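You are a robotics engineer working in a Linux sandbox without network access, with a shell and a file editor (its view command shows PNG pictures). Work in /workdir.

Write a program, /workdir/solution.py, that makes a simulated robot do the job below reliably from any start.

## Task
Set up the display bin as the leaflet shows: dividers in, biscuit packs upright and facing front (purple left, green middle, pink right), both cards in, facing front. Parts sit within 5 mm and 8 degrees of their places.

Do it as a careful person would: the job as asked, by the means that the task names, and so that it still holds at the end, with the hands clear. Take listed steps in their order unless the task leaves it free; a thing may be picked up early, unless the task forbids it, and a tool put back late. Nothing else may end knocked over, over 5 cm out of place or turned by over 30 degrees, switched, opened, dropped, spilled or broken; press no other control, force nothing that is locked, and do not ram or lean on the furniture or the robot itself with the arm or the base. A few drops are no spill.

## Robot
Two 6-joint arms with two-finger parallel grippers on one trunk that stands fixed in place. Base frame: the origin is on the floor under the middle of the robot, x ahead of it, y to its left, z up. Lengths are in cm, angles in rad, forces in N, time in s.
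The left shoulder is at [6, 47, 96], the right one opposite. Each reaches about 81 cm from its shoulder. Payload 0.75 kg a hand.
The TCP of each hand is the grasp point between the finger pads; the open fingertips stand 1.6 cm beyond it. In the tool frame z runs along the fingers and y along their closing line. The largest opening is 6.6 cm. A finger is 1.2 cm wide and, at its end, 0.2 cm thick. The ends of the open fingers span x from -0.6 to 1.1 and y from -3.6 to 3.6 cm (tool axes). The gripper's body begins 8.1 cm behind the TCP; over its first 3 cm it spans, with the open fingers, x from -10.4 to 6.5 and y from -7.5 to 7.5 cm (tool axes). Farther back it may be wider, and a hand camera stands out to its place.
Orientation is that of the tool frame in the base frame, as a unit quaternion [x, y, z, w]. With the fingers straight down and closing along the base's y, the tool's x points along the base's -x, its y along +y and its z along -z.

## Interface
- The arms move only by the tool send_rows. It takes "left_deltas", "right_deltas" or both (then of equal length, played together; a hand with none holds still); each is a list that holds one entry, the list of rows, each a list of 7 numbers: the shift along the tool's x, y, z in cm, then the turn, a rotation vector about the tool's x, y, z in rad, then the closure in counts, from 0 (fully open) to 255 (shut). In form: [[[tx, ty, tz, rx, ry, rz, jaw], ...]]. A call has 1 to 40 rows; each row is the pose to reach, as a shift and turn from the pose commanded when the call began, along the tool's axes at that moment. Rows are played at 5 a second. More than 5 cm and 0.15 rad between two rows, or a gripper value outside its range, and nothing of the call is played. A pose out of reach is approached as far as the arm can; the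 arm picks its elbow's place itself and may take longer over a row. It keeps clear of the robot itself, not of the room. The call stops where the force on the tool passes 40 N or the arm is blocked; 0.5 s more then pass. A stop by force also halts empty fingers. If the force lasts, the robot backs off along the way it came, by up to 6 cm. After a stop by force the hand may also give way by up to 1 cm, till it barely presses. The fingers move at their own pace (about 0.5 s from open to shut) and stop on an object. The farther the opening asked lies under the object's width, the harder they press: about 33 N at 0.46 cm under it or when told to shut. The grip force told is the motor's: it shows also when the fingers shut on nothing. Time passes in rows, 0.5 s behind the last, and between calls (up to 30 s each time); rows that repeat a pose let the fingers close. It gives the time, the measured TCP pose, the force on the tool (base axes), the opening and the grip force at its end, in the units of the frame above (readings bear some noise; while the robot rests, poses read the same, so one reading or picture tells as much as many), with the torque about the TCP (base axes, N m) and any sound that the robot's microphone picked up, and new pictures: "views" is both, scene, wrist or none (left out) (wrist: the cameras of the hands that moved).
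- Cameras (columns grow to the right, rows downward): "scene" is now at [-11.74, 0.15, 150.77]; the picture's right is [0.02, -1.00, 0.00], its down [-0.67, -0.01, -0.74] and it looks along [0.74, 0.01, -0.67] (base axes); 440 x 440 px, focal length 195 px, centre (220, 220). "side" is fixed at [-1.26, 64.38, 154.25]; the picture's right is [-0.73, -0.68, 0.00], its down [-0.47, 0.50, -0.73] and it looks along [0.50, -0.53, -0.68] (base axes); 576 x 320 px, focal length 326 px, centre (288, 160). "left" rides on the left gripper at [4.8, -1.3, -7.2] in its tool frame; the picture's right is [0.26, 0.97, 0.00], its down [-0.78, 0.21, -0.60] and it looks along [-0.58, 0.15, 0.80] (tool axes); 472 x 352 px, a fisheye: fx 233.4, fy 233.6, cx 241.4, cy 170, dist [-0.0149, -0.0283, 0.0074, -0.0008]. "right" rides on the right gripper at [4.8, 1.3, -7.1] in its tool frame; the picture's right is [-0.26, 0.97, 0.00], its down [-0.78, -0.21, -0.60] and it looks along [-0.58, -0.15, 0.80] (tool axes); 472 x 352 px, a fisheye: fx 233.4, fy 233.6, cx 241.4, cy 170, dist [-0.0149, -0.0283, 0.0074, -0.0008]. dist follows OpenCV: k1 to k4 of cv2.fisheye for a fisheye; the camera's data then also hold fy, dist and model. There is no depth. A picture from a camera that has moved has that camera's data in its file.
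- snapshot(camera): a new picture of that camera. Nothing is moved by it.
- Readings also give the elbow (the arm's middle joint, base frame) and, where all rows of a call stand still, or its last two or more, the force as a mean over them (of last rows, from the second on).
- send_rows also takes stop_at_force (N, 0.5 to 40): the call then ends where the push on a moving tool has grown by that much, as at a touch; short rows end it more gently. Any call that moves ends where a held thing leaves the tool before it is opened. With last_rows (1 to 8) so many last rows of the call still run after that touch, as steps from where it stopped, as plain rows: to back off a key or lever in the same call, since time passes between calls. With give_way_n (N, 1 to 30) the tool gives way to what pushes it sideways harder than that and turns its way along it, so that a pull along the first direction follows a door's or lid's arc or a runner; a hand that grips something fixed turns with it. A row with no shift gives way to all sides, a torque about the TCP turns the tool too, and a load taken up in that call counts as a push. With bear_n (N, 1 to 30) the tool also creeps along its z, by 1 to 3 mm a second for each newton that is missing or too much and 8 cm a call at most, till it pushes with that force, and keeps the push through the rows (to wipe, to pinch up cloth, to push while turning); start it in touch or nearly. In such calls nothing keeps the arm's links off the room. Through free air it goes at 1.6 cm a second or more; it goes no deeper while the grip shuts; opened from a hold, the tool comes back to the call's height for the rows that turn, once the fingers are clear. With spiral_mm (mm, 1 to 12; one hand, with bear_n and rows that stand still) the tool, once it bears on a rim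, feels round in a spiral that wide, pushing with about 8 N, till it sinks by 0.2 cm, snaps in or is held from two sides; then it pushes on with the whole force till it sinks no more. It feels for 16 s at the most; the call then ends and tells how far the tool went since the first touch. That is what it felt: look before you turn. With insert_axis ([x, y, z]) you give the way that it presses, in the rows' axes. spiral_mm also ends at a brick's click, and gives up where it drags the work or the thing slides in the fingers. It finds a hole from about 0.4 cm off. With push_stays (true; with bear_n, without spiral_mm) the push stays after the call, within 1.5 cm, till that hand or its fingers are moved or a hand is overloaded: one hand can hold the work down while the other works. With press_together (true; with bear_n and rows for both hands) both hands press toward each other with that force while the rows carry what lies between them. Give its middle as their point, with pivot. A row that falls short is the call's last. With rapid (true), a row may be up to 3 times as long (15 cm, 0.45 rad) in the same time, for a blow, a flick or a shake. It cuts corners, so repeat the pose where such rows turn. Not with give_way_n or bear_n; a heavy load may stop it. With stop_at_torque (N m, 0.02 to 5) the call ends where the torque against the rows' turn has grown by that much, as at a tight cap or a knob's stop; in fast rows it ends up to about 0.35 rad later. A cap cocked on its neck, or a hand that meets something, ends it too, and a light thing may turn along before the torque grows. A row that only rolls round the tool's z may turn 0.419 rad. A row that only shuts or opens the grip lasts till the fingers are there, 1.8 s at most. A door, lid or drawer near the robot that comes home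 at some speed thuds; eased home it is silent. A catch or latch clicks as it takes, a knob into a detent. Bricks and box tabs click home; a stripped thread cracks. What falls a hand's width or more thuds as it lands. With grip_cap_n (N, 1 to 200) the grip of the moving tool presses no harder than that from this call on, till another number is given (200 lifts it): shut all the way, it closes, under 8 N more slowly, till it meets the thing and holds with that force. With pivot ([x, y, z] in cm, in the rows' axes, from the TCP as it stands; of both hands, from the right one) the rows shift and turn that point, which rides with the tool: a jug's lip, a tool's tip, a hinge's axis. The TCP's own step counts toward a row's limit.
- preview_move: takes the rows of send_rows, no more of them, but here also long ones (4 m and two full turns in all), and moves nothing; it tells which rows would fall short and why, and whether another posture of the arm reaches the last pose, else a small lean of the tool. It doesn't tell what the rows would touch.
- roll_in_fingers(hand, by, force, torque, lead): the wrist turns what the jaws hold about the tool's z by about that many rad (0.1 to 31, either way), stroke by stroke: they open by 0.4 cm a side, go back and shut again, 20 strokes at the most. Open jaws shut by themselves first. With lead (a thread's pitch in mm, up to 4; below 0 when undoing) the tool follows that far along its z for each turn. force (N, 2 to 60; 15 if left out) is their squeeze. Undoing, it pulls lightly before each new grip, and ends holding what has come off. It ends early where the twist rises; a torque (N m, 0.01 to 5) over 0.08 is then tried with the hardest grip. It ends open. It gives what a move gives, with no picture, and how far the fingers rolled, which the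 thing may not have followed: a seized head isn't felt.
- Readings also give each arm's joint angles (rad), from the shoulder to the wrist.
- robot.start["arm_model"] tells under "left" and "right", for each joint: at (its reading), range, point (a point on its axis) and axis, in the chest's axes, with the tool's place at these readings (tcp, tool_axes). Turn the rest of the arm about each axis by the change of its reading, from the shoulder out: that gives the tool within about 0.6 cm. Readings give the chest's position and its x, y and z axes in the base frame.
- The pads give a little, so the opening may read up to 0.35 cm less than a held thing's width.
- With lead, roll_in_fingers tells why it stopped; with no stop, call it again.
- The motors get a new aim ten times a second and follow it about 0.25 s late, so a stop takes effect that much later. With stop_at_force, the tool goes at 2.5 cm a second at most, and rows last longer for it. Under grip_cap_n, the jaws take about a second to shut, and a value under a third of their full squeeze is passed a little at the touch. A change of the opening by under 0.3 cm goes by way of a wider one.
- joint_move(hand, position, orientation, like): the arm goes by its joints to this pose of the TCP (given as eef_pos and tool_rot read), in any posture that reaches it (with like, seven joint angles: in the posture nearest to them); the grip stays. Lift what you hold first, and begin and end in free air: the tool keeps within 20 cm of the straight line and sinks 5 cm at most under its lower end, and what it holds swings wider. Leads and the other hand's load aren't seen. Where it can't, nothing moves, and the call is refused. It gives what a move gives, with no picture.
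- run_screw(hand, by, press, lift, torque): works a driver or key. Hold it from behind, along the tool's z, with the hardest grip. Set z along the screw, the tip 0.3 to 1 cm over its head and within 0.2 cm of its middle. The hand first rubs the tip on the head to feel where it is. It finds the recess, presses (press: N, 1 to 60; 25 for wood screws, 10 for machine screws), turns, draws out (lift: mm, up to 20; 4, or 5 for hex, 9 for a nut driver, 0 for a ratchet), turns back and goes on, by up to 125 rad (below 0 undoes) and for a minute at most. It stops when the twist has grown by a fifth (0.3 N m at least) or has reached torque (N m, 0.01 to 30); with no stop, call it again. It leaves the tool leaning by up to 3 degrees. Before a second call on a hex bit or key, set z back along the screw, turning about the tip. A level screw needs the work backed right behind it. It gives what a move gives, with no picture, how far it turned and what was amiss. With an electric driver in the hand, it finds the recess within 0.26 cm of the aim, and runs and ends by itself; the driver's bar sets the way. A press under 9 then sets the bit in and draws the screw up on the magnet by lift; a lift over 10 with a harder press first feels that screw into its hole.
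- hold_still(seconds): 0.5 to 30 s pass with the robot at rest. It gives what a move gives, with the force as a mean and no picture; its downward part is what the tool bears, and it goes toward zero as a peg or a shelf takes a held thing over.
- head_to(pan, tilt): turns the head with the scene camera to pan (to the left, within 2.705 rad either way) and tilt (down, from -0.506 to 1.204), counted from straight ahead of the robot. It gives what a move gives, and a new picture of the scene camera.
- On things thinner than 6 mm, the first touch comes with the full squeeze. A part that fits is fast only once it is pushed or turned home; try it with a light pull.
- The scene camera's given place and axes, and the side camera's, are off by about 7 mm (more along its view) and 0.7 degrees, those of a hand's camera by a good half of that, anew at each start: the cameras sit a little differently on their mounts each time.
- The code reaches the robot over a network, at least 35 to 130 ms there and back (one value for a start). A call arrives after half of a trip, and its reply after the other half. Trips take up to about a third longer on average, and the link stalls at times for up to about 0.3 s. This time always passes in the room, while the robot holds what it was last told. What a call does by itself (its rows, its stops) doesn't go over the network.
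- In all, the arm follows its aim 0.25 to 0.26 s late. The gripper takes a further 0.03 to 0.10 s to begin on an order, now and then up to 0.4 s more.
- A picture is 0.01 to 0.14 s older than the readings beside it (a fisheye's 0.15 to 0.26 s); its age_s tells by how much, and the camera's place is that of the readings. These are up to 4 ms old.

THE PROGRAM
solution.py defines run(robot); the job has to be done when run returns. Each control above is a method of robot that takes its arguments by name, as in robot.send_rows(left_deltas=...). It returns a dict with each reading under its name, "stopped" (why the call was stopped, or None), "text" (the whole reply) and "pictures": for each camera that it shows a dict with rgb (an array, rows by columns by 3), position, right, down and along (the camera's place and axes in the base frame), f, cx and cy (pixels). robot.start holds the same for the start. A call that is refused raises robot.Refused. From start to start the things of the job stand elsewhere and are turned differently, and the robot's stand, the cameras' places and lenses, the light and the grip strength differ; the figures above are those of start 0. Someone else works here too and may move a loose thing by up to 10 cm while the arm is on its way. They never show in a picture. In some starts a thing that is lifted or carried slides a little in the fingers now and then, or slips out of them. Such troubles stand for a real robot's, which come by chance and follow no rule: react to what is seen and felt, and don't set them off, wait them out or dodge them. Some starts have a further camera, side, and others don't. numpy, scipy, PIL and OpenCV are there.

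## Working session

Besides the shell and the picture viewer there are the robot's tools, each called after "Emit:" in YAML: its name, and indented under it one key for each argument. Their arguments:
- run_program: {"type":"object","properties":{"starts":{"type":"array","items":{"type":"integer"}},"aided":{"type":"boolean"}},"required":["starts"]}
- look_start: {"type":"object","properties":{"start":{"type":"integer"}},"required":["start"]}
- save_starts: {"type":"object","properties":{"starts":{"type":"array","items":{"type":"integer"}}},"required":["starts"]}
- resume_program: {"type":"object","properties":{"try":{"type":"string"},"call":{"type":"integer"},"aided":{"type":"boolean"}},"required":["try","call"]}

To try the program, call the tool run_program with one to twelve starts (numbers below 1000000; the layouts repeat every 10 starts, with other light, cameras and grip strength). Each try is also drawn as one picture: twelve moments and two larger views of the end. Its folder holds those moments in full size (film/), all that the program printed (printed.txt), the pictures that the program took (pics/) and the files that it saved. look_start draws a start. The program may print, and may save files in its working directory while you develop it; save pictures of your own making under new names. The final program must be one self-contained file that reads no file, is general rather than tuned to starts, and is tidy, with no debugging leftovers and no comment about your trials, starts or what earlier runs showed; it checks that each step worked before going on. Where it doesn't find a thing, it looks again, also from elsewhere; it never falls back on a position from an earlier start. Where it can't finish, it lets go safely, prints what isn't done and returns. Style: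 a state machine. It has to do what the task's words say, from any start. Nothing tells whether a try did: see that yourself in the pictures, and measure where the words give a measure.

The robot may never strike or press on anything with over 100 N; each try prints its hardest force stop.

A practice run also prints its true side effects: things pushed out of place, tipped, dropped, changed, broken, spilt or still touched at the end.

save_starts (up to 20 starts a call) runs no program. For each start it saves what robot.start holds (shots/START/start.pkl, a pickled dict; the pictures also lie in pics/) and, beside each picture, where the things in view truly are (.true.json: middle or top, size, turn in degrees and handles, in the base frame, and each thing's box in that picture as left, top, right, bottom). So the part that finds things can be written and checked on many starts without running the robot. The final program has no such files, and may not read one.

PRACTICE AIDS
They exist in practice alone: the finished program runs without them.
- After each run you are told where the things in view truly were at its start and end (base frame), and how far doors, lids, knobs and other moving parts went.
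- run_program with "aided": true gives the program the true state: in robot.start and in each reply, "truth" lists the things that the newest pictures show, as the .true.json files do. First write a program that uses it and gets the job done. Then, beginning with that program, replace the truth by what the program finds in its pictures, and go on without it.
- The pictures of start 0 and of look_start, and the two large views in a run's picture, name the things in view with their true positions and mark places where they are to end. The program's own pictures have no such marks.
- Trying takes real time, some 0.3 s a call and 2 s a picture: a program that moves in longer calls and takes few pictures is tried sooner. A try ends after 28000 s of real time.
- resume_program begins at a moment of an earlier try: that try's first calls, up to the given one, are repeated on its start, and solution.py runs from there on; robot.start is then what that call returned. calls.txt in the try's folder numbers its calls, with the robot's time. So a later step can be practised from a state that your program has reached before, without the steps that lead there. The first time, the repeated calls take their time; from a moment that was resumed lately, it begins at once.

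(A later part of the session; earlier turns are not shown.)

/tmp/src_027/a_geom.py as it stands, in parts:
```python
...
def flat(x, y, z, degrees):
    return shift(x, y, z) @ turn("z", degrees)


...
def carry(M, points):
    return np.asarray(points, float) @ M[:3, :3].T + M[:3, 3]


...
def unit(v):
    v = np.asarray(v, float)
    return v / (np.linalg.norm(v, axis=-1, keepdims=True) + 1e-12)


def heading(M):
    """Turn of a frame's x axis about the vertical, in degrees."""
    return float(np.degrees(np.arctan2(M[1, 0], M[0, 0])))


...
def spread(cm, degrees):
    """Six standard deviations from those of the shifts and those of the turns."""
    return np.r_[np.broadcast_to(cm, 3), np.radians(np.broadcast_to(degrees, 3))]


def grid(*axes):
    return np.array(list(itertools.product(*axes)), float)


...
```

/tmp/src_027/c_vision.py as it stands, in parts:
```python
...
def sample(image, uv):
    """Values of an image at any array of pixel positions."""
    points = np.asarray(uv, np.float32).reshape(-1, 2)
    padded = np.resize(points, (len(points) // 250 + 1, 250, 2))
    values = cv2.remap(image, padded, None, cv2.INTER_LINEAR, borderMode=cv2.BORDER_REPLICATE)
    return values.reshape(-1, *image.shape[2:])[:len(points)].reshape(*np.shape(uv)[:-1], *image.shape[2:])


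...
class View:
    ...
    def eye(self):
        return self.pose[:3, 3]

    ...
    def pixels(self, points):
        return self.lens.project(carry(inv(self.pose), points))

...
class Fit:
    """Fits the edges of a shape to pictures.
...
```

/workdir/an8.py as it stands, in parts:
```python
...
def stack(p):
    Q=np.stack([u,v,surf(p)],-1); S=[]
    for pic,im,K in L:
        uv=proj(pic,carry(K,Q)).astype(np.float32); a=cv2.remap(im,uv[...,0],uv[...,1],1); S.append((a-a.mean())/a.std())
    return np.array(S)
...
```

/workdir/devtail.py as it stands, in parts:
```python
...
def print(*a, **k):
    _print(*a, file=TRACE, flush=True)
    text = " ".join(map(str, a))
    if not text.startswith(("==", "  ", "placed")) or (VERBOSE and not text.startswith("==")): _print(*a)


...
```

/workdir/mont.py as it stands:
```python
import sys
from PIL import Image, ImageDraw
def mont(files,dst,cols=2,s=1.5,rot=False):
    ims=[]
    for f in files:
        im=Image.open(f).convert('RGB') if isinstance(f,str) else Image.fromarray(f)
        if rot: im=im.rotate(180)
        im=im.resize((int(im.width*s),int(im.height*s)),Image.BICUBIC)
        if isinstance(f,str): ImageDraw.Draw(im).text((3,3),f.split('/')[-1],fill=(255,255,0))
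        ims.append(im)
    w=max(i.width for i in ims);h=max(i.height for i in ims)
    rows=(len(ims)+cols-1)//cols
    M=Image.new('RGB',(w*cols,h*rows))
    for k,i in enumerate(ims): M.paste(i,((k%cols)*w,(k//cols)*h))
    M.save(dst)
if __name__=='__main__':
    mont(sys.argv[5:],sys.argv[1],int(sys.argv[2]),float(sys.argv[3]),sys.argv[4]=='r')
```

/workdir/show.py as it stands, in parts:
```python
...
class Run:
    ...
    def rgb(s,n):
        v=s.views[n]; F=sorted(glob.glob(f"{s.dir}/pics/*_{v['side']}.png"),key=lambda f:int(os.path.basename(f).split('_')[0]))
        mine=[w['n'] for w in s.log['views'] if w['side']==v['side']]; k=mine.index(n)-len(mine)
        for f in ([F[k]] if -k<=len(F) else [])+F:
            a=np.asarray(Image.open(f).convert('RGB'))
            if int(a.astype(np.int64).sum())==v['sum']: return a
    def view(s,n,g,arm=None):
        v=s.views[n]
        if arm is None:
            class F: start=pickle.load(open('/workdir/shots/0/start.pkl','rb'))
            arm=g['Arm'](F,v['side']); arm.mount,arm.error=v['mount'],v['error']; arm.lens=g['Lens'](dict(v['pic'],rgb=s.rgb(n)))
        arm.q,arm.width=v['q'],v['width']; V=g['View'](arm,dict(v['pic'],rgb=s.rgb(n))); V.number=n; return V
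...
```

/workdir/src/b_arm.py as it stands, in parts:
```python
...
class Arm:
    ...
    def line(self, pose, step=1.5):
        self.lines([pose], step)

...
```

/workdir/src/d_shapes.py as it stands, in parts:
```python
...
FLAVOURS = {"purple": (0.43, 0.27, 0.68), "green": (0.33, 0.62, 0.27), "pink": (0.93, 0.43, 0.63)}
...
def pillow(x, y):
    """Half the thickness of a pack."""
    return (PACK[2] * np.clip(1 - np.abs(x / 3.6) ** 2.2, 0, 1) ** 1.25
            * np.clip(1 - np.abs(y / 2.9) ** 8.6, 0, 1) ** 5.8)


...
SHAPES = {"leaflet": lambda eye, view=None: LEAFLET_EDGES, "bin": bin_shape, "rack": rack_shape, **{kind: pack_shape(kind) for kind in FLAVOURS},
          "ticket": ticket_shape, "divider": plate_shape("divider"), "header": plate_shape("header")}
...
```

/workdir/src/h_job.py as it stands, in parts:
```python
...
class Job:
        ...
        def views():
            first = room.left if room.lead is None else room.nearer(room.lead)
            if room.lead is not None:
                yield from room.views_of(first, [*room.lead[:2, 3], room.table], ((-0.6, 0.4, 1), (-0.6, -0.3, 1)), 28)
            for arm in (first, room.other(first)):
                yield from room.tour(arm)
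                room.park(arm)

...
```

```bash
cd /workdir; cat exp_mess.py; echo ------; cat exp_f.py | tail -80; echo -----; cat show.py; echo ----; cat t28.py; echo ----; cat build.py devtail.py ed.py; ls runs/028_start21 runs/028_start21/pics | head -80
```

```text
def X_fetch(job, kind, pack=None):
    room, work = job.room, job.work
    opts = []
    for p in ([pack] if pack else room.packs):
        if p.kind == kind and not getattr(p, "used", 0):
            arm = room.nearer(p.pose)
            spare, grip = handiest(arm, p.pose, passing_grips(arm), room.clutter([p]))
            opts.append((spare, p, arm, grip))
    spare, p, arm, grip = max(opts, key=lambda o: o[0])
    p.used = 1
    work.pick_pack(arm, p, grip)
    taker = room.other(arm)
    work.hand_over(arm, *next(work.passes(arm, setting_grips(kind, taker))))
    return taker


def X_plate(job, index):
    room = job.room
    job.work.look_at_rack()
    pose = room.rack.pose @ shift(TIPPING) @ groove(index, lean=TIPPED)
    job.work.pick_plate(room.right, index, max(setting_grips(STOCK[index], room.right), key=lambda g: min(room.right.reserve(pose @ g), 0.3)))
    return room.right


def X_back(job, arm):
    """pictures of the front (to measure) and of the back"""
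    room, thing, w = job.room, arm.held, job.room.other(arm)
    room.park(w)
    for side in (1, -1):
        best = None
        for yaw, pitch in grid(range(-180, 180, 15), (-30, -15, 0, 15, 30)):
            P = shift(34, -8 * w.sign, 92) @ turn("z", yaw) @ turn("y", pitch) @ UPRIGHT
            c = side * P[:3, 2] @ unit([-0.5, w.sign, 0.8])
            if arm.reserve(P @ inv(thing.grasp)) > 3 and (best is None or c > best[0]): best = c, P
        room.go(arm, best[1] @ inv(thing.grasp))
        for d in (18, 24)[:1 + (side < 0)]:
            v = room.look_at(w, thing.pose[:3, 3], side * thing.pose[:3, 2] + [0, 0, 0.1], d)
            if side > 0: job.work.measure_grasp(arm, [v], IN_PLANE)
            LOG.setdefault("backs", []).append((v.number, thing.kind, side, inv(v.pose) @ thing.pose))
        room.park(w)


def X_drop(job, arm, x, y, z, up, tilt=52, want=None):
    """lets a pinched thing fall from a slant; up = +1 face up"""
    room, thing = job.room, arm.held
    best = None
    for yaw, roll in grid(range(-180, 180, 15), range(-60, 61, 15)):
        P = shift(x, y, 0) @ turn("z", yaw) @ turn("x", 90 - up * (90 - tilt)) @ turn("z", roll)
        P = raised(P, room.table + z - carry(P, thing.skin)[:, 2].min())
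        H = P @ inv(thing.grasp)
        r = min(arm.reserve(H), arm.reserve(raised(H, 6)), 4, (room.clutter() + room.top).clearance(carry(H, HAND_SKIN)))
        r -= 0.01 * abs(roll) + (0 if want is None else 0.02 * abs(wrap(yaw - want)))
        if best is None or r > best[0]: best = r, H
    print("drop", thing.kind, x, y, "reserve %.1f" % best[0])
    room.go(arm, raised(best[1], 6))
    arm.line(best[1])
    arm.grip(WIDEST)
    arm.held = None
    arm.line(arm.pose @ shift(z=-4))
    arm.line(raised(arm.pose, 4))
    room.park(arm)


def X_tour(job):
    room = job.room
    for arm in room.arms:
        for v in room.tour(arm): pass
        room.park(arm)
------
        if p.kind == kind and not getattr(p, "used", 0):
            arm = room.nearer(p.pose)
            spare, grip = handiest(arm, p.pose, passing_grips(arm), room.clutter([p]))
            opts.append((spare, p, arm, grip))
    spare, p, arm, grip = max(opts, key=lambda o: o[0])
    p.used = 1
    work.pick_pack(arm, p, grip)
    taker = room.other(arm)
    work.hand_over(arm, *next(work.passes(arm, setting_grips(kind, taker))))
    return taker


def X_plate(job, index):
    room = job.room
    job.work.look_at_rack()
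    pose = room.rack.pose @ shift(TIPPING) @ groove(index, lean=TIPPED)
    job.work.pick_plate(room.right, index, max(setting_grips(STOCK[index], room.right), key=lambda g: min(room.right.reserve(pose @ g), 0.3)))
    return room.right


def X_back(job, arm):
    """pictures of the front (to measure) and of the back"""
    room, thing, w = job.room, arm.held, job.room.other(arm)
    room.park(w)
    for side in (1, -1):
        best = None
        for yaw, pitch in grid(range(-180, 180, 15), (-30, -15, 0, 15, 30)):
            P = shift(34, -8 * w.sign, 92) @ turn("z", yaw) @ turn("y", pitch) @ UPRIGHT
            c = side * P[:3, 2] @ unit([-0.5, w.sign, 0.8])
            if arm.reserve(P @ inv(thing.grasp)) > 3 and (best is None or c > best[0]): best = c, P
        room.go(arm, best[1] @ inv(thing.grasp))
        for d in (18, 24)[:1 + (side < 0)]:
            v = room.look_at(w, thing.pose[:3, 3], side * thing.pose[:3, 2] + [0, 0, 0.1], d)
            if side > 0: job.work.measure_grasp(arm, [v], IN_PLANE)
            LOG.setdefault("backs", []).append((v.number, thing.kind, side, inv(v.pose) @ thing.pose))
        room.park(w)


def X_drop(job, arm, x, y, z, up, tilt=52, want=None):
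    """lets a pinched thing fall from a slant; up = +1 face up"""
    room, thing = job.room, arm.held
    best = None
    for yaw, roll in grid(range(-180, 180, 15), range(-60, 61, 15)):
        P = shift(x, y, 0) @ turn("z", yaw) @ turn("x", 90 - up * (90 - tilt)) @ turn("z", roll)
        P = raised(P, room.table + z - carry(P, thing.skin)[:, 2].min())
        H = P @ inv(thing.grasp)
        r = min(arm.reserve(H), arm.reserve(raised(H, 6)), 4, (room.clutter() + room.top).clearance(carry(H, HAND_SKIN)))
        r -= 0.01 * abs(roll) + (0 if want is None else 0.02 * abs(wrap(yaw - want)))
        if best is None or r > best[0]: best = r, H
    print("drop", thing.kind, x, y, "reserve %.1f" % best[0])
    room.go(arm, raised(best[1], 6))
    arm.line(best[1])
    arm.grip(WIDEST)
    arm.held = None
    arm.line(arm.pose @ shift(z=-4))
    arm.line(raised(arm.pose, 4))
    room.park(arm)


def X_tour(job):
    room = job.room
    for arm in room.arms:
        for v in room.tour(arm): pass
        room.park(arm)


def experiment(job):
    room = job.room
    report(job)
    spots = []
    for kind in FLAVOURS:
        arm = X_fetch(job, kind)
        X_back(job, arm)
        job.work.let_go(arm)
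        room.park(arm)
    for index, (x, y, up) in ((0, (28, -28, -1)), (1, (60, -8, 1)), (3, (46, -22, -1))):
        arm = X_plate(job, index)
        X_back(job, arm)
        X_drop(job, arm, x, y, 0.5, up)
    X_tour(job)
-----
"""show.py RUN out cols scale n1 n2 ... (call numbers of snapshots, ranges a-b allowed) [raw] [crop=x0,y0,x1,y1]"""
from devtools import *
from PIL import Image
from mont import mont
class Run:
    def __init__(s,name):
        s.dir=sorted(glob.glob(f'/workdir/runs/{name}*'))[0]; s.log=pickle.load(open(s.dir+'/log.pkl','rb')); s.files=None
        s.views={v['n']:v for v in s.log['views']}; s.calls={c[0]:c for c in s.log['calls']}
    def rgb(s,n):
        v=s.views[n]; F=sorted(glob.glob(f"{s.dir}/pics/*_{v['side']}.png"),key=lambda f:int(os.path.basename(f).split('_')[0]))
        mine=[w['n'] for w in s.log['views'] if w['side']==v['side']]; k=mine.index(n)-len(mine)
        for f in ([F[k]] if -k<=len(F) else [])+F:
            a=np.asarray(Image.open(f).convert('RGB'))
            if int(a.astype(np.int64).sum())==v['sum']: return a
    def view(s,n,g,arm=None):
        v=s.views[n]
        if arm is None:
            class F: start=pickle.load(open('/workdir/shots/0/start.pkl','rb'))
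            arm=g['Arm'](F,v['side']); arm.mount,arm.error=v['mount'],v['error']; arm.lens=g['Lens'](dict(v['pic'],rgb=s.rgb(n)))
        arm.q,arm.width=v['q'],v['width']; V=g['View'](arm,dict(v['pic'],rgb=s.rgb(n))); V.number=n; return V
    def states(s,name=''): return sorted((int(os.path.basename(f)[:4]),os.path.basename(f)[5:-4]) for f in glob.glob(s.dir+f'/snaps/*{name}*'))
    def job(s,call,g,robot=None,state='*'):
        f=sorted(glob.glob(f'{s.dir}/snaps/{call:04d}_{state}.pkl'))[-1] if call>=0 else sorted(glob.glob(f'{s.dir}/snaps/*.pkl'))[-1]
        class U(pickle.Unpickler):
            def persistent_load(u,p): return robot if p=='robot' else None if p=='none' else g['PLACES'][p] if isinstance(p,int) else g[p]
        return U(open(f,'rb')).load()[1]
    def painted(s,n,sc,raw=False,crop=None):
        im=cv2.resize((255*(s.rgb(n)/255.)**.8).astype(np.uint8),None,fx=sc,fy=sc,interpolation=cv2.INTER_CUBIC); best={}
        for f in s.log['fits']:
            if f['n']==n and f['uv'] is not None:
                key=(f['kind'],) if f['kind'] in('bin','group') else (f['kind'],*np.round(f['pose'][:3,3]/3))
                if key not in best or f['hits']>=best[key]['hits']: best[key]=f
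        if not raw:
            for f in best.values():
                for a in f['uv'].astype(float): cv2.circle(im,tuple(((a+.5)*sc*16-8).astype(int)),13,(0,255,255) if f['score']>.7 else (255,0,0),-1,cv2.LINE_AA,4)
        im=np.ascontiguousarray(im[::-1,::-1])
        if crop: im=np.ascontiguousarray(im[int(crop[1]*sc):int(crop[3]*sc),int(crop[0]*sc):int(crop[2]*sc)])
        cv2.putText(im,'%d%s '%(n,s.views[n]['side'][0])+' '.join('%s%.2f/%d'%(f['kind'][:2],f['score'],f['count']) for f in best.values()),(3,14),0,.45,(255,255,0),1,cv2.LINE_AA)
        return im
if __name__=='__main__':
    r=Run(sys.argv[1]); N=[]; crop=None
    for a in sys.argv[5:]:
        if a.startswith('crop='): crop=[int(x) for x in a[5:].split(',')]
        elif a!='raw': lo,hi=(a.split('-')*2)[:2]; N+=[n for n in r.views if int(lo)<=n<=int(hi)]
    print(N); mont([r.painted(n,float(sys.argv[4]),'raw' in sys.argv,crop) for n in N],f'/workdir/v/{sys.argv[2]}.png',int(sys.argv[3]),1)
----
from tr import *
r=Run('027_start23'); P=flat(37.8,20.3,75.05,126); out=[]
for n,v in r.views.items():
    if n<644: continue
    e=v['pose'][:3,3]; d=e-P[:3,3]
    if np.linalg.norm(d)<26 and unit(d)[2]>.6:
        V=r.view(n,g); V.pose=v['pose']
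        c=carry(P,grid([-4,0,4],[-3,0,3],[.5]))
        if sample(V.free,V.pixels(c)).min()>.99: out.append((np.linalg.norm(d)/unit(d)[2]**2,n,V))
out.sort(key=lambda o:o[0]); print([(round(o[0]),o[1]) for o in out][:30])
ims=[]
for _,n,V in out[:6]:
    y,x=np.meshgrid(np.arange(4,-4,-1/45),np.arange(-5,5,1/45),indexing='ij')
    pts=carry(P,np.stack([x,y,pillow(x,y)],-1)); im=cv2.remap(r.rgb(n),V.pixels(pts).astype(np.float32),None,cv2.INTER_CUBIC); ims.append(im)
mont(ims,'v/a.png',3,1)
----
"""build.py [final] [resume=RUN:CALL] [exp=FILE] [stop=EXPR] [quiet]"""
import sys, glob
from devtools import source
opt=dict((a.split('=',1)+[1])[:2] for a in sys.argv[1:]); s=source()
if 'final' not in opt:
    res=None
    if 'resume' in opt:
        r,c=opt['resume'].split(':'); res=sorted(glob.glob(f'/workdir/runs/{r}*/snaps/{int(c):04d}_*.pkl'))[-1]; print(res)
    s+=f'\nRESUME={res!r}\nSTOP={opt.get("stop")!r}\nVERBOSE={"quiet" not in opt}\nLIMIT={opt.get("limit",400)}\n'+open('/workdir/devtail.py').read()
    if 'exp' in opt: s+='\n'+open(opt['exp']).read()
compile(s,'solution.py','exec'); open('/workdir/solution.py','w').write(s); print(len(s.split('\n')),'lines')


# ================================================================ development wrapper
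import io, os, pickle, sys, time, traceback, types
np.set_printoptions(precision=2, suppress=True, linewidth=190)
LOG = {"calls": [], "views": [], "fits": [], "notes": [], "base": 0, "parent": None}


_print, TRACE = print, open("trace.txt", "w")


def print(*a, **k):
    _print(*a, file=TRACE, flush=True)
    text = " ".join(map(str, a))
    if not text.startswith(("==", "  ", "placed")) or (VERBOSE and not text.startswith("==")): _print(*a)


class Recorder:
    def __init__(self, robot):
        self._r, self.start, self.Refused, self.count, self.time = robot, robot.start, robot.Refused, 0, 0

    def __getattr__(self, name):
        def call(**kw):
            self.count += 1
            try:
                reply = getattr(self._r, name)(**kw)
            except self.Refused as e:
                print("REFUSED", self.count, name, e)
                raise
            self.last = reply
            self.time = reply.get("time", self.time)
            LOG["calls"].append((self.count, name, kw, {k: v for k, v in reply.items() if k != "pictures"}))
            extra = [l for l in reply.get("text", "").split("\n") if any(w in l for w in ("sound", "reach", "heard", "thud", "click"))]
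            if reply.get("stopped") or extra:
                print("  [call %d]" % self.count, reply.get("stopped"), extra)
            return reply
        return call


class _P(pickle.Pickler):
    def persistent_id(self, o):
        if isinstance(o, Recorder): return "robot"
        if isinstance(o, type) and globals().get(o.__name__) is o and o.__module__ == Job.__module__: return o.__name__
        if isinstance(o, View): return "none"
        if isinstance(o, Place): return PLACES.index(o)


def _load(path, robot):
    class U(pickle.Unpickler):
        def persistent_load(self, p): return robot if p == "robot" else None if p == "none" else PLACES[p] if isinstance(p, int) else globals()[p]
    count, job = U(open(path, "rb")).load()
    keep, globals()["Room"] = Room, lambda r: job.room
    for k, v in vars(Job(robot)).items(): vars(job).setdefault(k, v)
    globals()["Room"] = keep
    job.troubles, job.rounds, job.calibrated = Counter(), Counter(), True
    return count, job


def snap(job):
    os.makedirs("snaps", exist_ok=True)
    R = job.room.robot
    with open("snaps/%04d_%s.pkl" % (R.count, job.state), "wb") as f: _P(f).dump((R.count, job))


_vi, _fi = View.__init__, Fit.__init__


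def _view(self, arm, picture):
    _vi(self, arm, picture)
    self.number = arm.robot.count if isinstance(arm.robot, Recorder) else -1
    LOG["views"].append(dict(n=self.number, side=arm.side, q=arm.q, width=arm.width, mount=arm.mount, error=arm.error, pose=self.pose,
                             sum=int(np.asarray(picture["rgb"], np.int64).sum()), pic={k: v for k, v in picture.items() if k != "rgb"}))


def _fit(self, shape, views, guess, sigma, reaches=(8, 5, 3, 2.5), screens=(), own=False):
    _fi(self, shape, views, guess, sigma, reaches, screens, own)
    name = next((k for k, v in SHAPES.items() if v is shape), "group")
    for v, sc in itertools.zip_longest(views, screens):
        if not own:
            uv = v.pixels(carry(self.pose, self.sight(shape, v, 2, sc, own)[0])).astype(np.float16) if self.score > 0.3 else None
            LOG["fits"].append(dict(n=getattr(v, "number", -1), kind=name, guess=guess, pose=self.pose, camera=v.pose, score=self.score,
                                    count=self.count, hits=self.hits, sigma=self.sigma, uv=uv))


_send = Arm.send


def _logged(self, aims, **options):
    before = self.q
    done = _send(self, aims, **options)
    LOG["notes"].append((self.robot.count, self.side, sys._getframe(1).f_code.co_name, before, self.goal, self.way, self.q, self.solve(self.aim), self.held and self.held.kind))
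    return done


def report(job):
    room = job.room
    print("  table %.2f" % room.table, "offsets", [np.degrees(a.error[:6] * ERROR_SIZES[:6]).round(1) for a in room.arms])
    for t in (room.bin, room.rack):
        if t: print("  ", t.kind, t.pose[:2, 3], "%.1f" % heading(t.pose))
    print("  ", len(room.packs), "packs:", "; ".join("%s %.1f %.1f %.0f c%d" % (p.kind[:2], *p.pose[:2, 3], heading(p.pose), p.credit) for p in room.packs))


def run(robot):
    View.__init__, Fit.__init__, Arm.send = _view, _fit, _logged
    R = Recorder(robot)
    t0 = time.time()
    job = None
    try:
        if RESUME:
            R.count, job = _load(RESUME, R)
            LOG["base"], LOG["parent"] = R.count, RESUME
        else:
            LOG["start"] = {k: v for k, v in robot.start.items() if k != "pictures"}
            job = Job(R)
        if "experiment" in globals():
            experiment(job)
        else:
            while job.state and not (STOP and eval(STOP)) and R.count - LOG["base"] < LIMIT:
                snap(job)
                print("==", R.count, job.state, "t=%.0f" % R.time)
                job.step()
    except Exception:
        print("".join(traceback.format_exc().splitlines(True)[-7:]))
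    if job:
        snap(job)
        report(job)
    print("calls", R.count, "pictures", len(LOG["views"]), "robot time", R.time, "real %.0f" % (time.time() - t0), "cpu %.0f" % time.process_time())
    pickle.dump(LOG, open("log.pkl", "wb"))
import glob
def path(f): return glob.glob('/workdir/src/'+f+'*')[0] if '/' not in f else f
def sub(f,a,b,n=1):
    f=path(f); s=open(f).read(); assert a in s,(f,a); open(f,'w').write(s.replace(a,b,n))
def between(f,a,b,new):
    """replaces from the start of a up to (not including) b"""
    f=path(f); s=open(f).read(); i=s.index(a); j=s.index(b,i+1) if b else len(s); open(f,'w').write(s[:i]+new+s[j:])
runs/028_start21:
calls.txt
film
film.png
log.pkl
pics
printed.txt
snaps
solution.py
trace.txt

runs/028_start21/pics:
181_right.json
181_right.png
184_left.json
184_left.png
194_left.json
194_left.png
201_left.json
201_left.png
207_left.json
207_left.png
214_left.json
214_left.png
217_left.json
217_left.png
229_left.json
229_left.png
236_left.json
236_left.png
244_left.json
244_left.png
250_left.json
250_left.png
256_left.json
256_left.png
260_left.json
260_left.png
271_left.json
271_left.png
278_left.json
278_left.png
286_left.json
286_left.png
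291_left.json
291_left.png
298_left.json
298_left.png
301_left.json
301_left.png
312_right.json
312_right.png
324_left.json
324_left.png
330_left.json
330_left.png
333_left.json
333_left.png
348_right.json
348_right.png
361_left.json
361_left.png
368_left.json
368_left.png
371_left.json
371_left.png
384_right.json
384_right.png
395_left.json
395_left.png
402_left.json
402_left.png
405_left.json
405_left.png
418_left.json
418_left.png
421_left.json
421_left.png
424_left.json
424_left.png
```

```bash
cd /workdir; cat tr.py | head -30; cat > t30.py <<'E'
from tr import *
r=Run('028_start21'); ims=[]; cards=[]
for n,kind,side,C in r.log['backs']:
    V=r.view(n,g); V.pose=np.eye(4)
    if kind in FLAVOURS:
        y,x=np.meshgrid(np.arange(3.5,-3.5,-1/45),np.arange(-4.5,4.5,1/45),indexing='ij')
        pts=carry(C,np.stack([x*side,y,side*pillow(x,y)],-1)); im=cv2.remap(r.rgb(n),V.pixels(pts).astype(np.float32),None,cv2.INTER_CUBIC)
        for a in range(-4,5): cv2.line(im,(int((a+4.5)*45),0),(int((a+4.5)*45),8),(255,0,0),1)
        for a in range(-3,4): cv2.line(im,(0,int((a+3.5)*45)),(8,int((a+3.5)*45)),(255,0,0),1)
        ims.append(im)
    else:
        y,x=np.meshgrid(np.arange(4.5,-4.5,-1/20),np.arange(-10,10,1/20),indexing='ij')
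        pts=carry(C,np.stack([x*side,y,0*x+side*.15],-1)); cards.append(cv2.remap(r.rgb(n),V.pixels(pts).astype(np.float32),None,cv2.INTER_CUBIC))
    print(n,kind,side)
mont(ims,'v/a.png',3,1); mont(cards,'v/b.png',3,1)
E
python t30.py
```

```text
"""tr.py RUN lo hi : goals, misses and forces of the moves"""
from show import *
g={}; load_src(g); globals().update({k:v for k,v in g.items() if k[0]!='_'})
def moves(name,lo,hi):
    r=Run(name); c=max(int(os.path.basename(f)[:4]) for f in glob.glob(r.dir+'/snaps/*') if int(os.path.basename(f)[:4])<=lo); job=r.job(c,g)
    for n,side,fn,before,goal,way,q,cmd,held in r.log['notes']:
        if lo<=n<=hi:
            arm=getattr(job.room,side); rep=r.calls[n][3]; P=arm.true_pose(goal)
            print(n,side[0],fn[:3],P[:3,3].round(1),'tilt %.0f'%np.degrees(np.arccos(-P[2,2])),'miss',(arm.true_pose(q)-P)[:3,3],'F',rep[side+'_wrist_force'],'w',rep[side+'_width'],'q2 %.3f q3 %.2f'%(goal[1],goal[2]))
    return r,job
if __name__=='__main__': moves(sys.argv[1],int(sys.argv[2]),int(sys.argv[3]))
175 purple 1
181 purple -1
184 purple -1
213 green 1
219 green -1
222 green -1
251 pink 1
257 pink -1
260 pink -1
281 ticket 1
287 ticket -1
290 ticket -1
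316 divider 1
322 divider -1
325 divider -1
348 header 1
354 header -1
357 header -1
```

View /workdir/v/a.png

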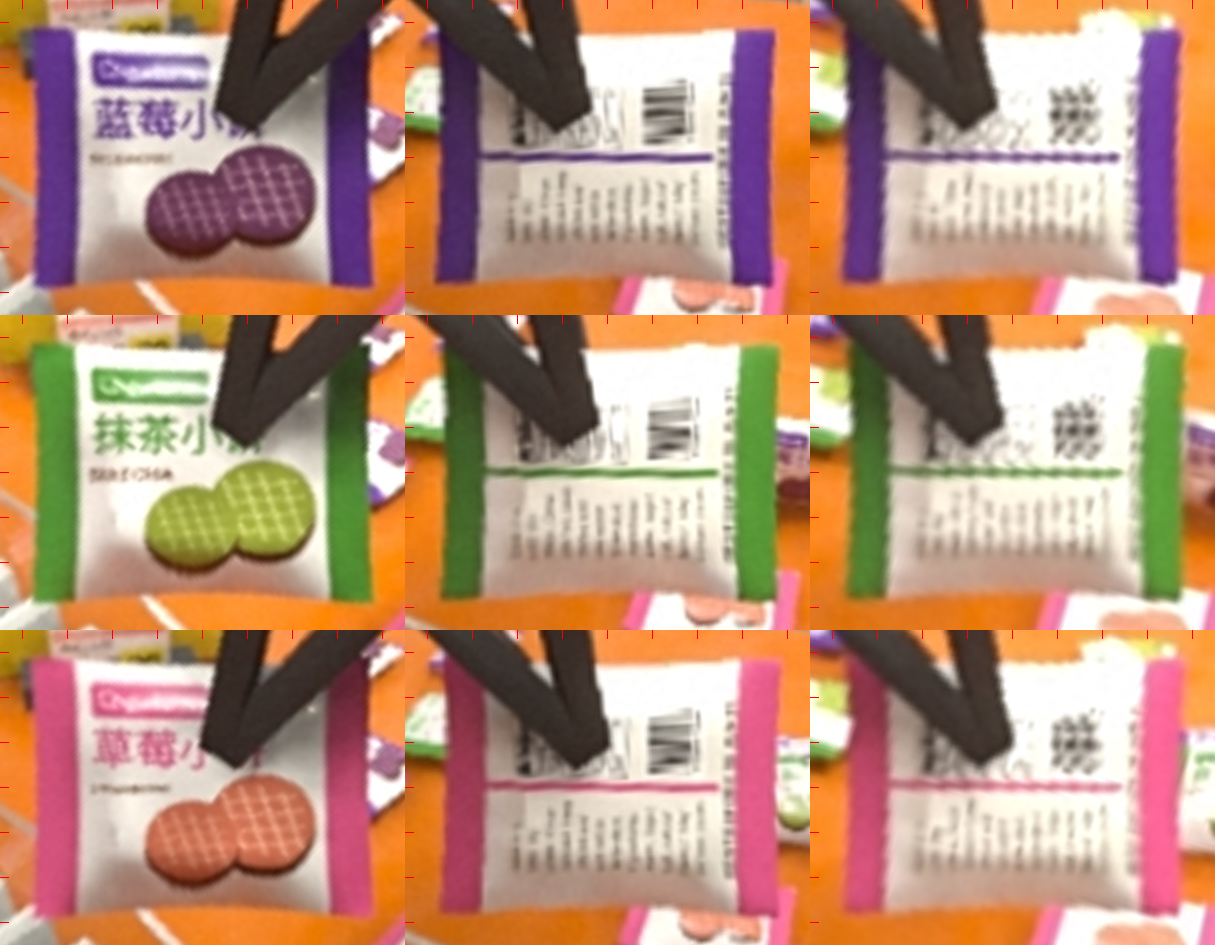

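View /workdir/v/b.png

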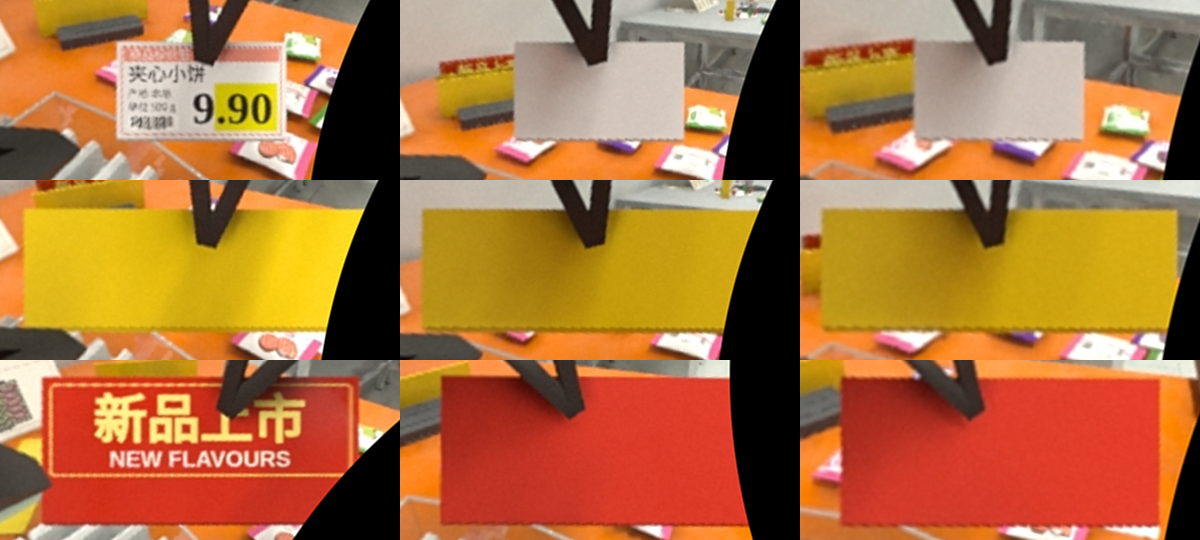

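```bash
cd /workdir; cat runs/028_start21/trace.txt | tail -30; python - <<'E'
from tr import *
r=Run('028_start21'); print([(n,v['side'][0]) for n,v in r.views.items() if n>360])
E
python show.py 028_start21 a 4 0.7 365-420 raw
```

```text
  grasp 1.00/54 [-0.7 -0.6 -0.3  0.  -0.   0. ] 2.05
  grasp 1.00/30 [ 1.4 -1.2 -2.7 -0.1  3.5  0.7] 5.74
  grasp 1.00/39 [-0.6 -1.3 -0.4 -0.1  0.7 -0.1] 2.05
  grasp 0.96/55 [-1.1 -0.5 -0.3  0.  -0.  -0.1] 2.05
  grasp 0.98/33 [ 0.3 -0.1  0.1  0.2 -0.3 -0.1] 5.74
  grasp 1.00/39 [ 0.5  0.4 -0.3 -0.1  0.8  0.1] 2.03
  grasp 0.98/54 [ 0.1 -0.1 -0.2 -0.  -0.  -0.1] 2.03
  rack 0.94/48 [ 1.1  1.4 -0.  -0.  -0.   0.3]
  plate 0 0.96/55 [-0.6 -0.3 -0.5 -3.7  0.2  0. ]
  plate 1 0.87/55 [-0.2 -0.1 -2.7 -5.3  0.  -0. ]
  plate 2 0.98/53 [-0.2 -0.  -2.5 -5.8  0.1 -0. ]
  plate 3 0.81/42 [-7.1 -0.2 -3.1 -5.8 -0.1  0. ]
  grasp 0.96/53 [-0.5 -7.  -0.   0.  -0.   1.6] 0.17
drop ticket 28 -28 reserve 4.0
  rack 0.98/51 [-0.2  0.1 -0.2 -0.  -0.   0.1]
  plate 1 1.00/59 [-0.3 -0.1 -2.9 -4.5  0.1  0. ]
  plate 2 1.00/53 [-0.   0.7  0.7  3.3 -0.   0.1]
  plate 3 0.91/46 [ 0.5  0.8 -1.4 -2.5 -0.1  0.1]
  grasp 1.00/62 [-2.2  0.3  0.4 -0.   0.1 -0.2] 0.17
drop divider 60 -8 reserve 3.6
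  rack 0.98/65 [-0.2 -0.6 -0.2 -0.   0.  -0.2]
  plate 2 1.00/66 [-0.2  0.8  0.8  3.2  0.2  0. ]
  plate 3 0.82/45 [-7.3 -0.3  0.5  0.9 -0.1 -0. ]
  grasp 0.98/65 [ 4.7  0.9  0.4  0.  -0.  -0.1] 0.17
drop header 46 -22 reserve 3.9
  table 74.03 offsets [array([-0.5, -0. ,  0.2,  1.4, -0.8,  0.5]), array([ 0.5,  0.1,  0.2, -1.5, -0.9, -4.4])]
   bin [41.87  0.54] 3.6
   rack [ 69.   -33.06] -32.4
   12 packs: pu 71.8 32.9 -87 c2; pi 64.6 19.5 -115 c2; gr 54.3 33.6 -107 c2; gr 52.6 45.1 -88 c2; pi 38.9 46.9 -88 c2; pi 55.0 -25.6 -92 c2; pu 45.2 -33.9 -91 c2; gr 52.8 -35.2 -89 c2; gr 36.8 -45.1 -77 c2; pu 55.3 -46.9 -82 c2; pi 32.9 -22.2 -180 c2; pu 29.1 22.1 180 c2
calls 419 pictures 46 robot time 789.7 real 298 cpu 10
[(369, 'l'), (372, 'l'), (375, 'l'), (378, 'l'), (381, 'l'), (384, 'l'), (387, 'l'), (390, 'l'), (396, 'r'), (399, 'r'), (402, 'r'), (405, 'r'), (408, 'r'), (411, 'r'), (414, 'r'), (417, 'r')]
[369, 372, 375, 378, 381, 384, 387, 390, 396, 399, 402, 405, 408, 411, 414, 417]
```

View /workdir/v/a.png

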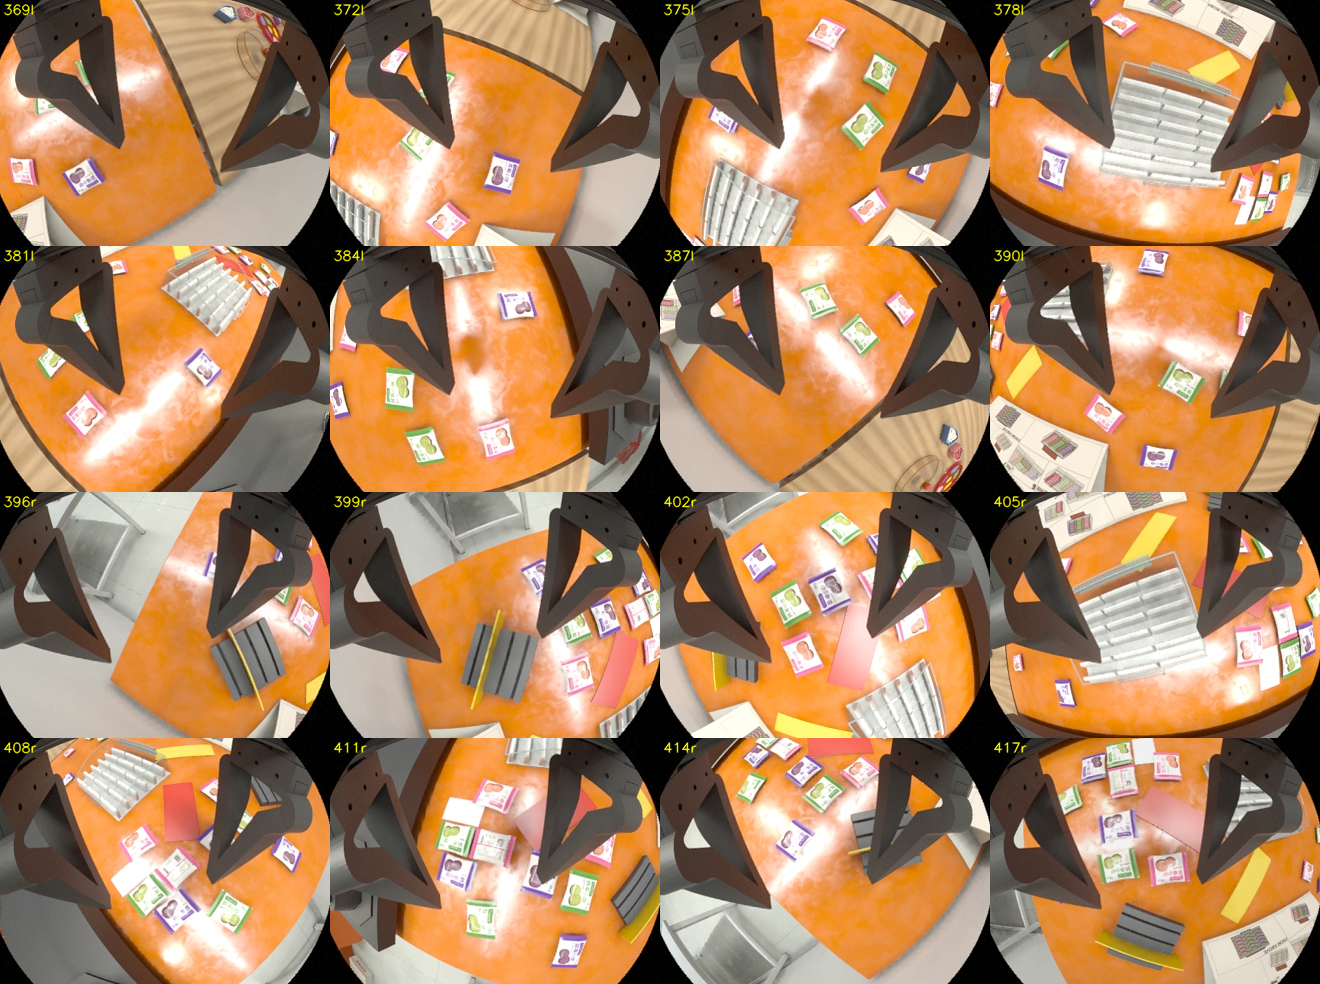

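```bash
cd /workdir; cat devtools.py; cat > t31.py <<'E'
from tr import *
r=Run('027_start23'); P=flat(37.8,20.3,75.05,126); out=[]
for n,v in r.views.items():
    if n<644: continue
    e=v['pose'][:3,3]; d=e-P[:3,3]
    if np.linalg.norm(d)<26 and unit(d)[2]>.6:
        V=r.view(n,g); V.pose=v['pose']
        c=carry(P,grid([-4,0,4],[-3,0,3],[.5]))
        if sample(V.free,V.pixels(c)).min()>.99: out.append((np.linalg.norm(d)/unit(d)[2]**2,n,V))
out.sort(key=lambda o:o[0]); ims=[]
for _,n,V in out[:3]:
    f=Fit(lambda eye,view=None: SHAPES['pink'](eye)[np.abs(SHAPES['pink'](eye).points[:,0])>2.7],[V],P,spread([1,1,.05],[.2,.2,8]),(8,5,3,2.5)); Q=f.pose
    y,x=np.meshgrid(np.arange(3.5,-3.5,-1/45),np.arange(-4.5,4.5,1/45),indexing='ij')
    pts=carry(Q,np.stack([x,y,pillow(x,y)],-1)); im=cv2.remap(r.rgb(n),V.pixels(pts).astype(np.float32),None,cv2.INTER_CUBIC)
    for a in range(-4,5): cv2.line(im,(int((a+4.5)*45),0),(int((a+4.5)*45),8),(255,0,0),1)
    for a in range(-3,4): cv2.line(im,(0,int((a+3.5)*45)),(8,int((a+3.5)*45)),(255,0,0),1)
    ims.append(im); print(n,f.score,Q[:3,3],heading(Q))
mont(ims,'v/a.png',3,1)
E
python t31.py
```

```text
"""development helpers: loading the sources, recording, snapshots, drawing"""
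import glob, pickle, os, sys, json, types, numpy as np, cv2
np.set_printoptions(precision=2,suppress=True,linewidth=170)
NS={}
def source(): return ''.join(open(f).read() for f in sorted(glob.glob('/workdir/src/*.py')))
def load_src(g):
    for f in sorted(glob.glob('/workdir/src/*.py')): exec(compile(open(f).read(),f,'exec'),g)
    NS['g']=g
def truth(s):
    seen={}
    for c in ['scene','side','left','right']:
        try: d=json.load(open(f'/workdir/shots/{s%10}/pics/000_{c}.true.json'))
        except Exception: continue
        for t in d['things']: seen[(t['name'],tuple(t['centre']))]=t
    return list(seen.values())
def paint(view,items,s=1.5,gam=.8):
    """items: (shape, pose[, colour])"""
    g=NS['g']; im=cv2.resize((255*(np.clip(view.rgb-6,0,255)/255.)**gam).astype(np.uint8),None,fx=s,fy=s,interpolation=cv2.INTER_CUBIC)
    for it in items:
        e=it[0](g['carry'](g['inv'](it[1]),view.pose[:3,3]),view).at(it[1])
        if not len(e.points): continue
        uv=view.pixels(e.points); fr=g['sample'](view.free,uv)>.99
        for a,f in zip(uv,fr):
            if f: cv2.circle(im,tuple(((a+.5)*s*16-8).astype(int)),14,it[2] if len(it)>2 else (0,255,255),-1,cv2.LINE_AA,4)
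    return im
653 0.875 [37.55 20.09 75.06] 125.52729613683019
650 0.85 [37.57 20.03 75.05] 125.92933767012255
```

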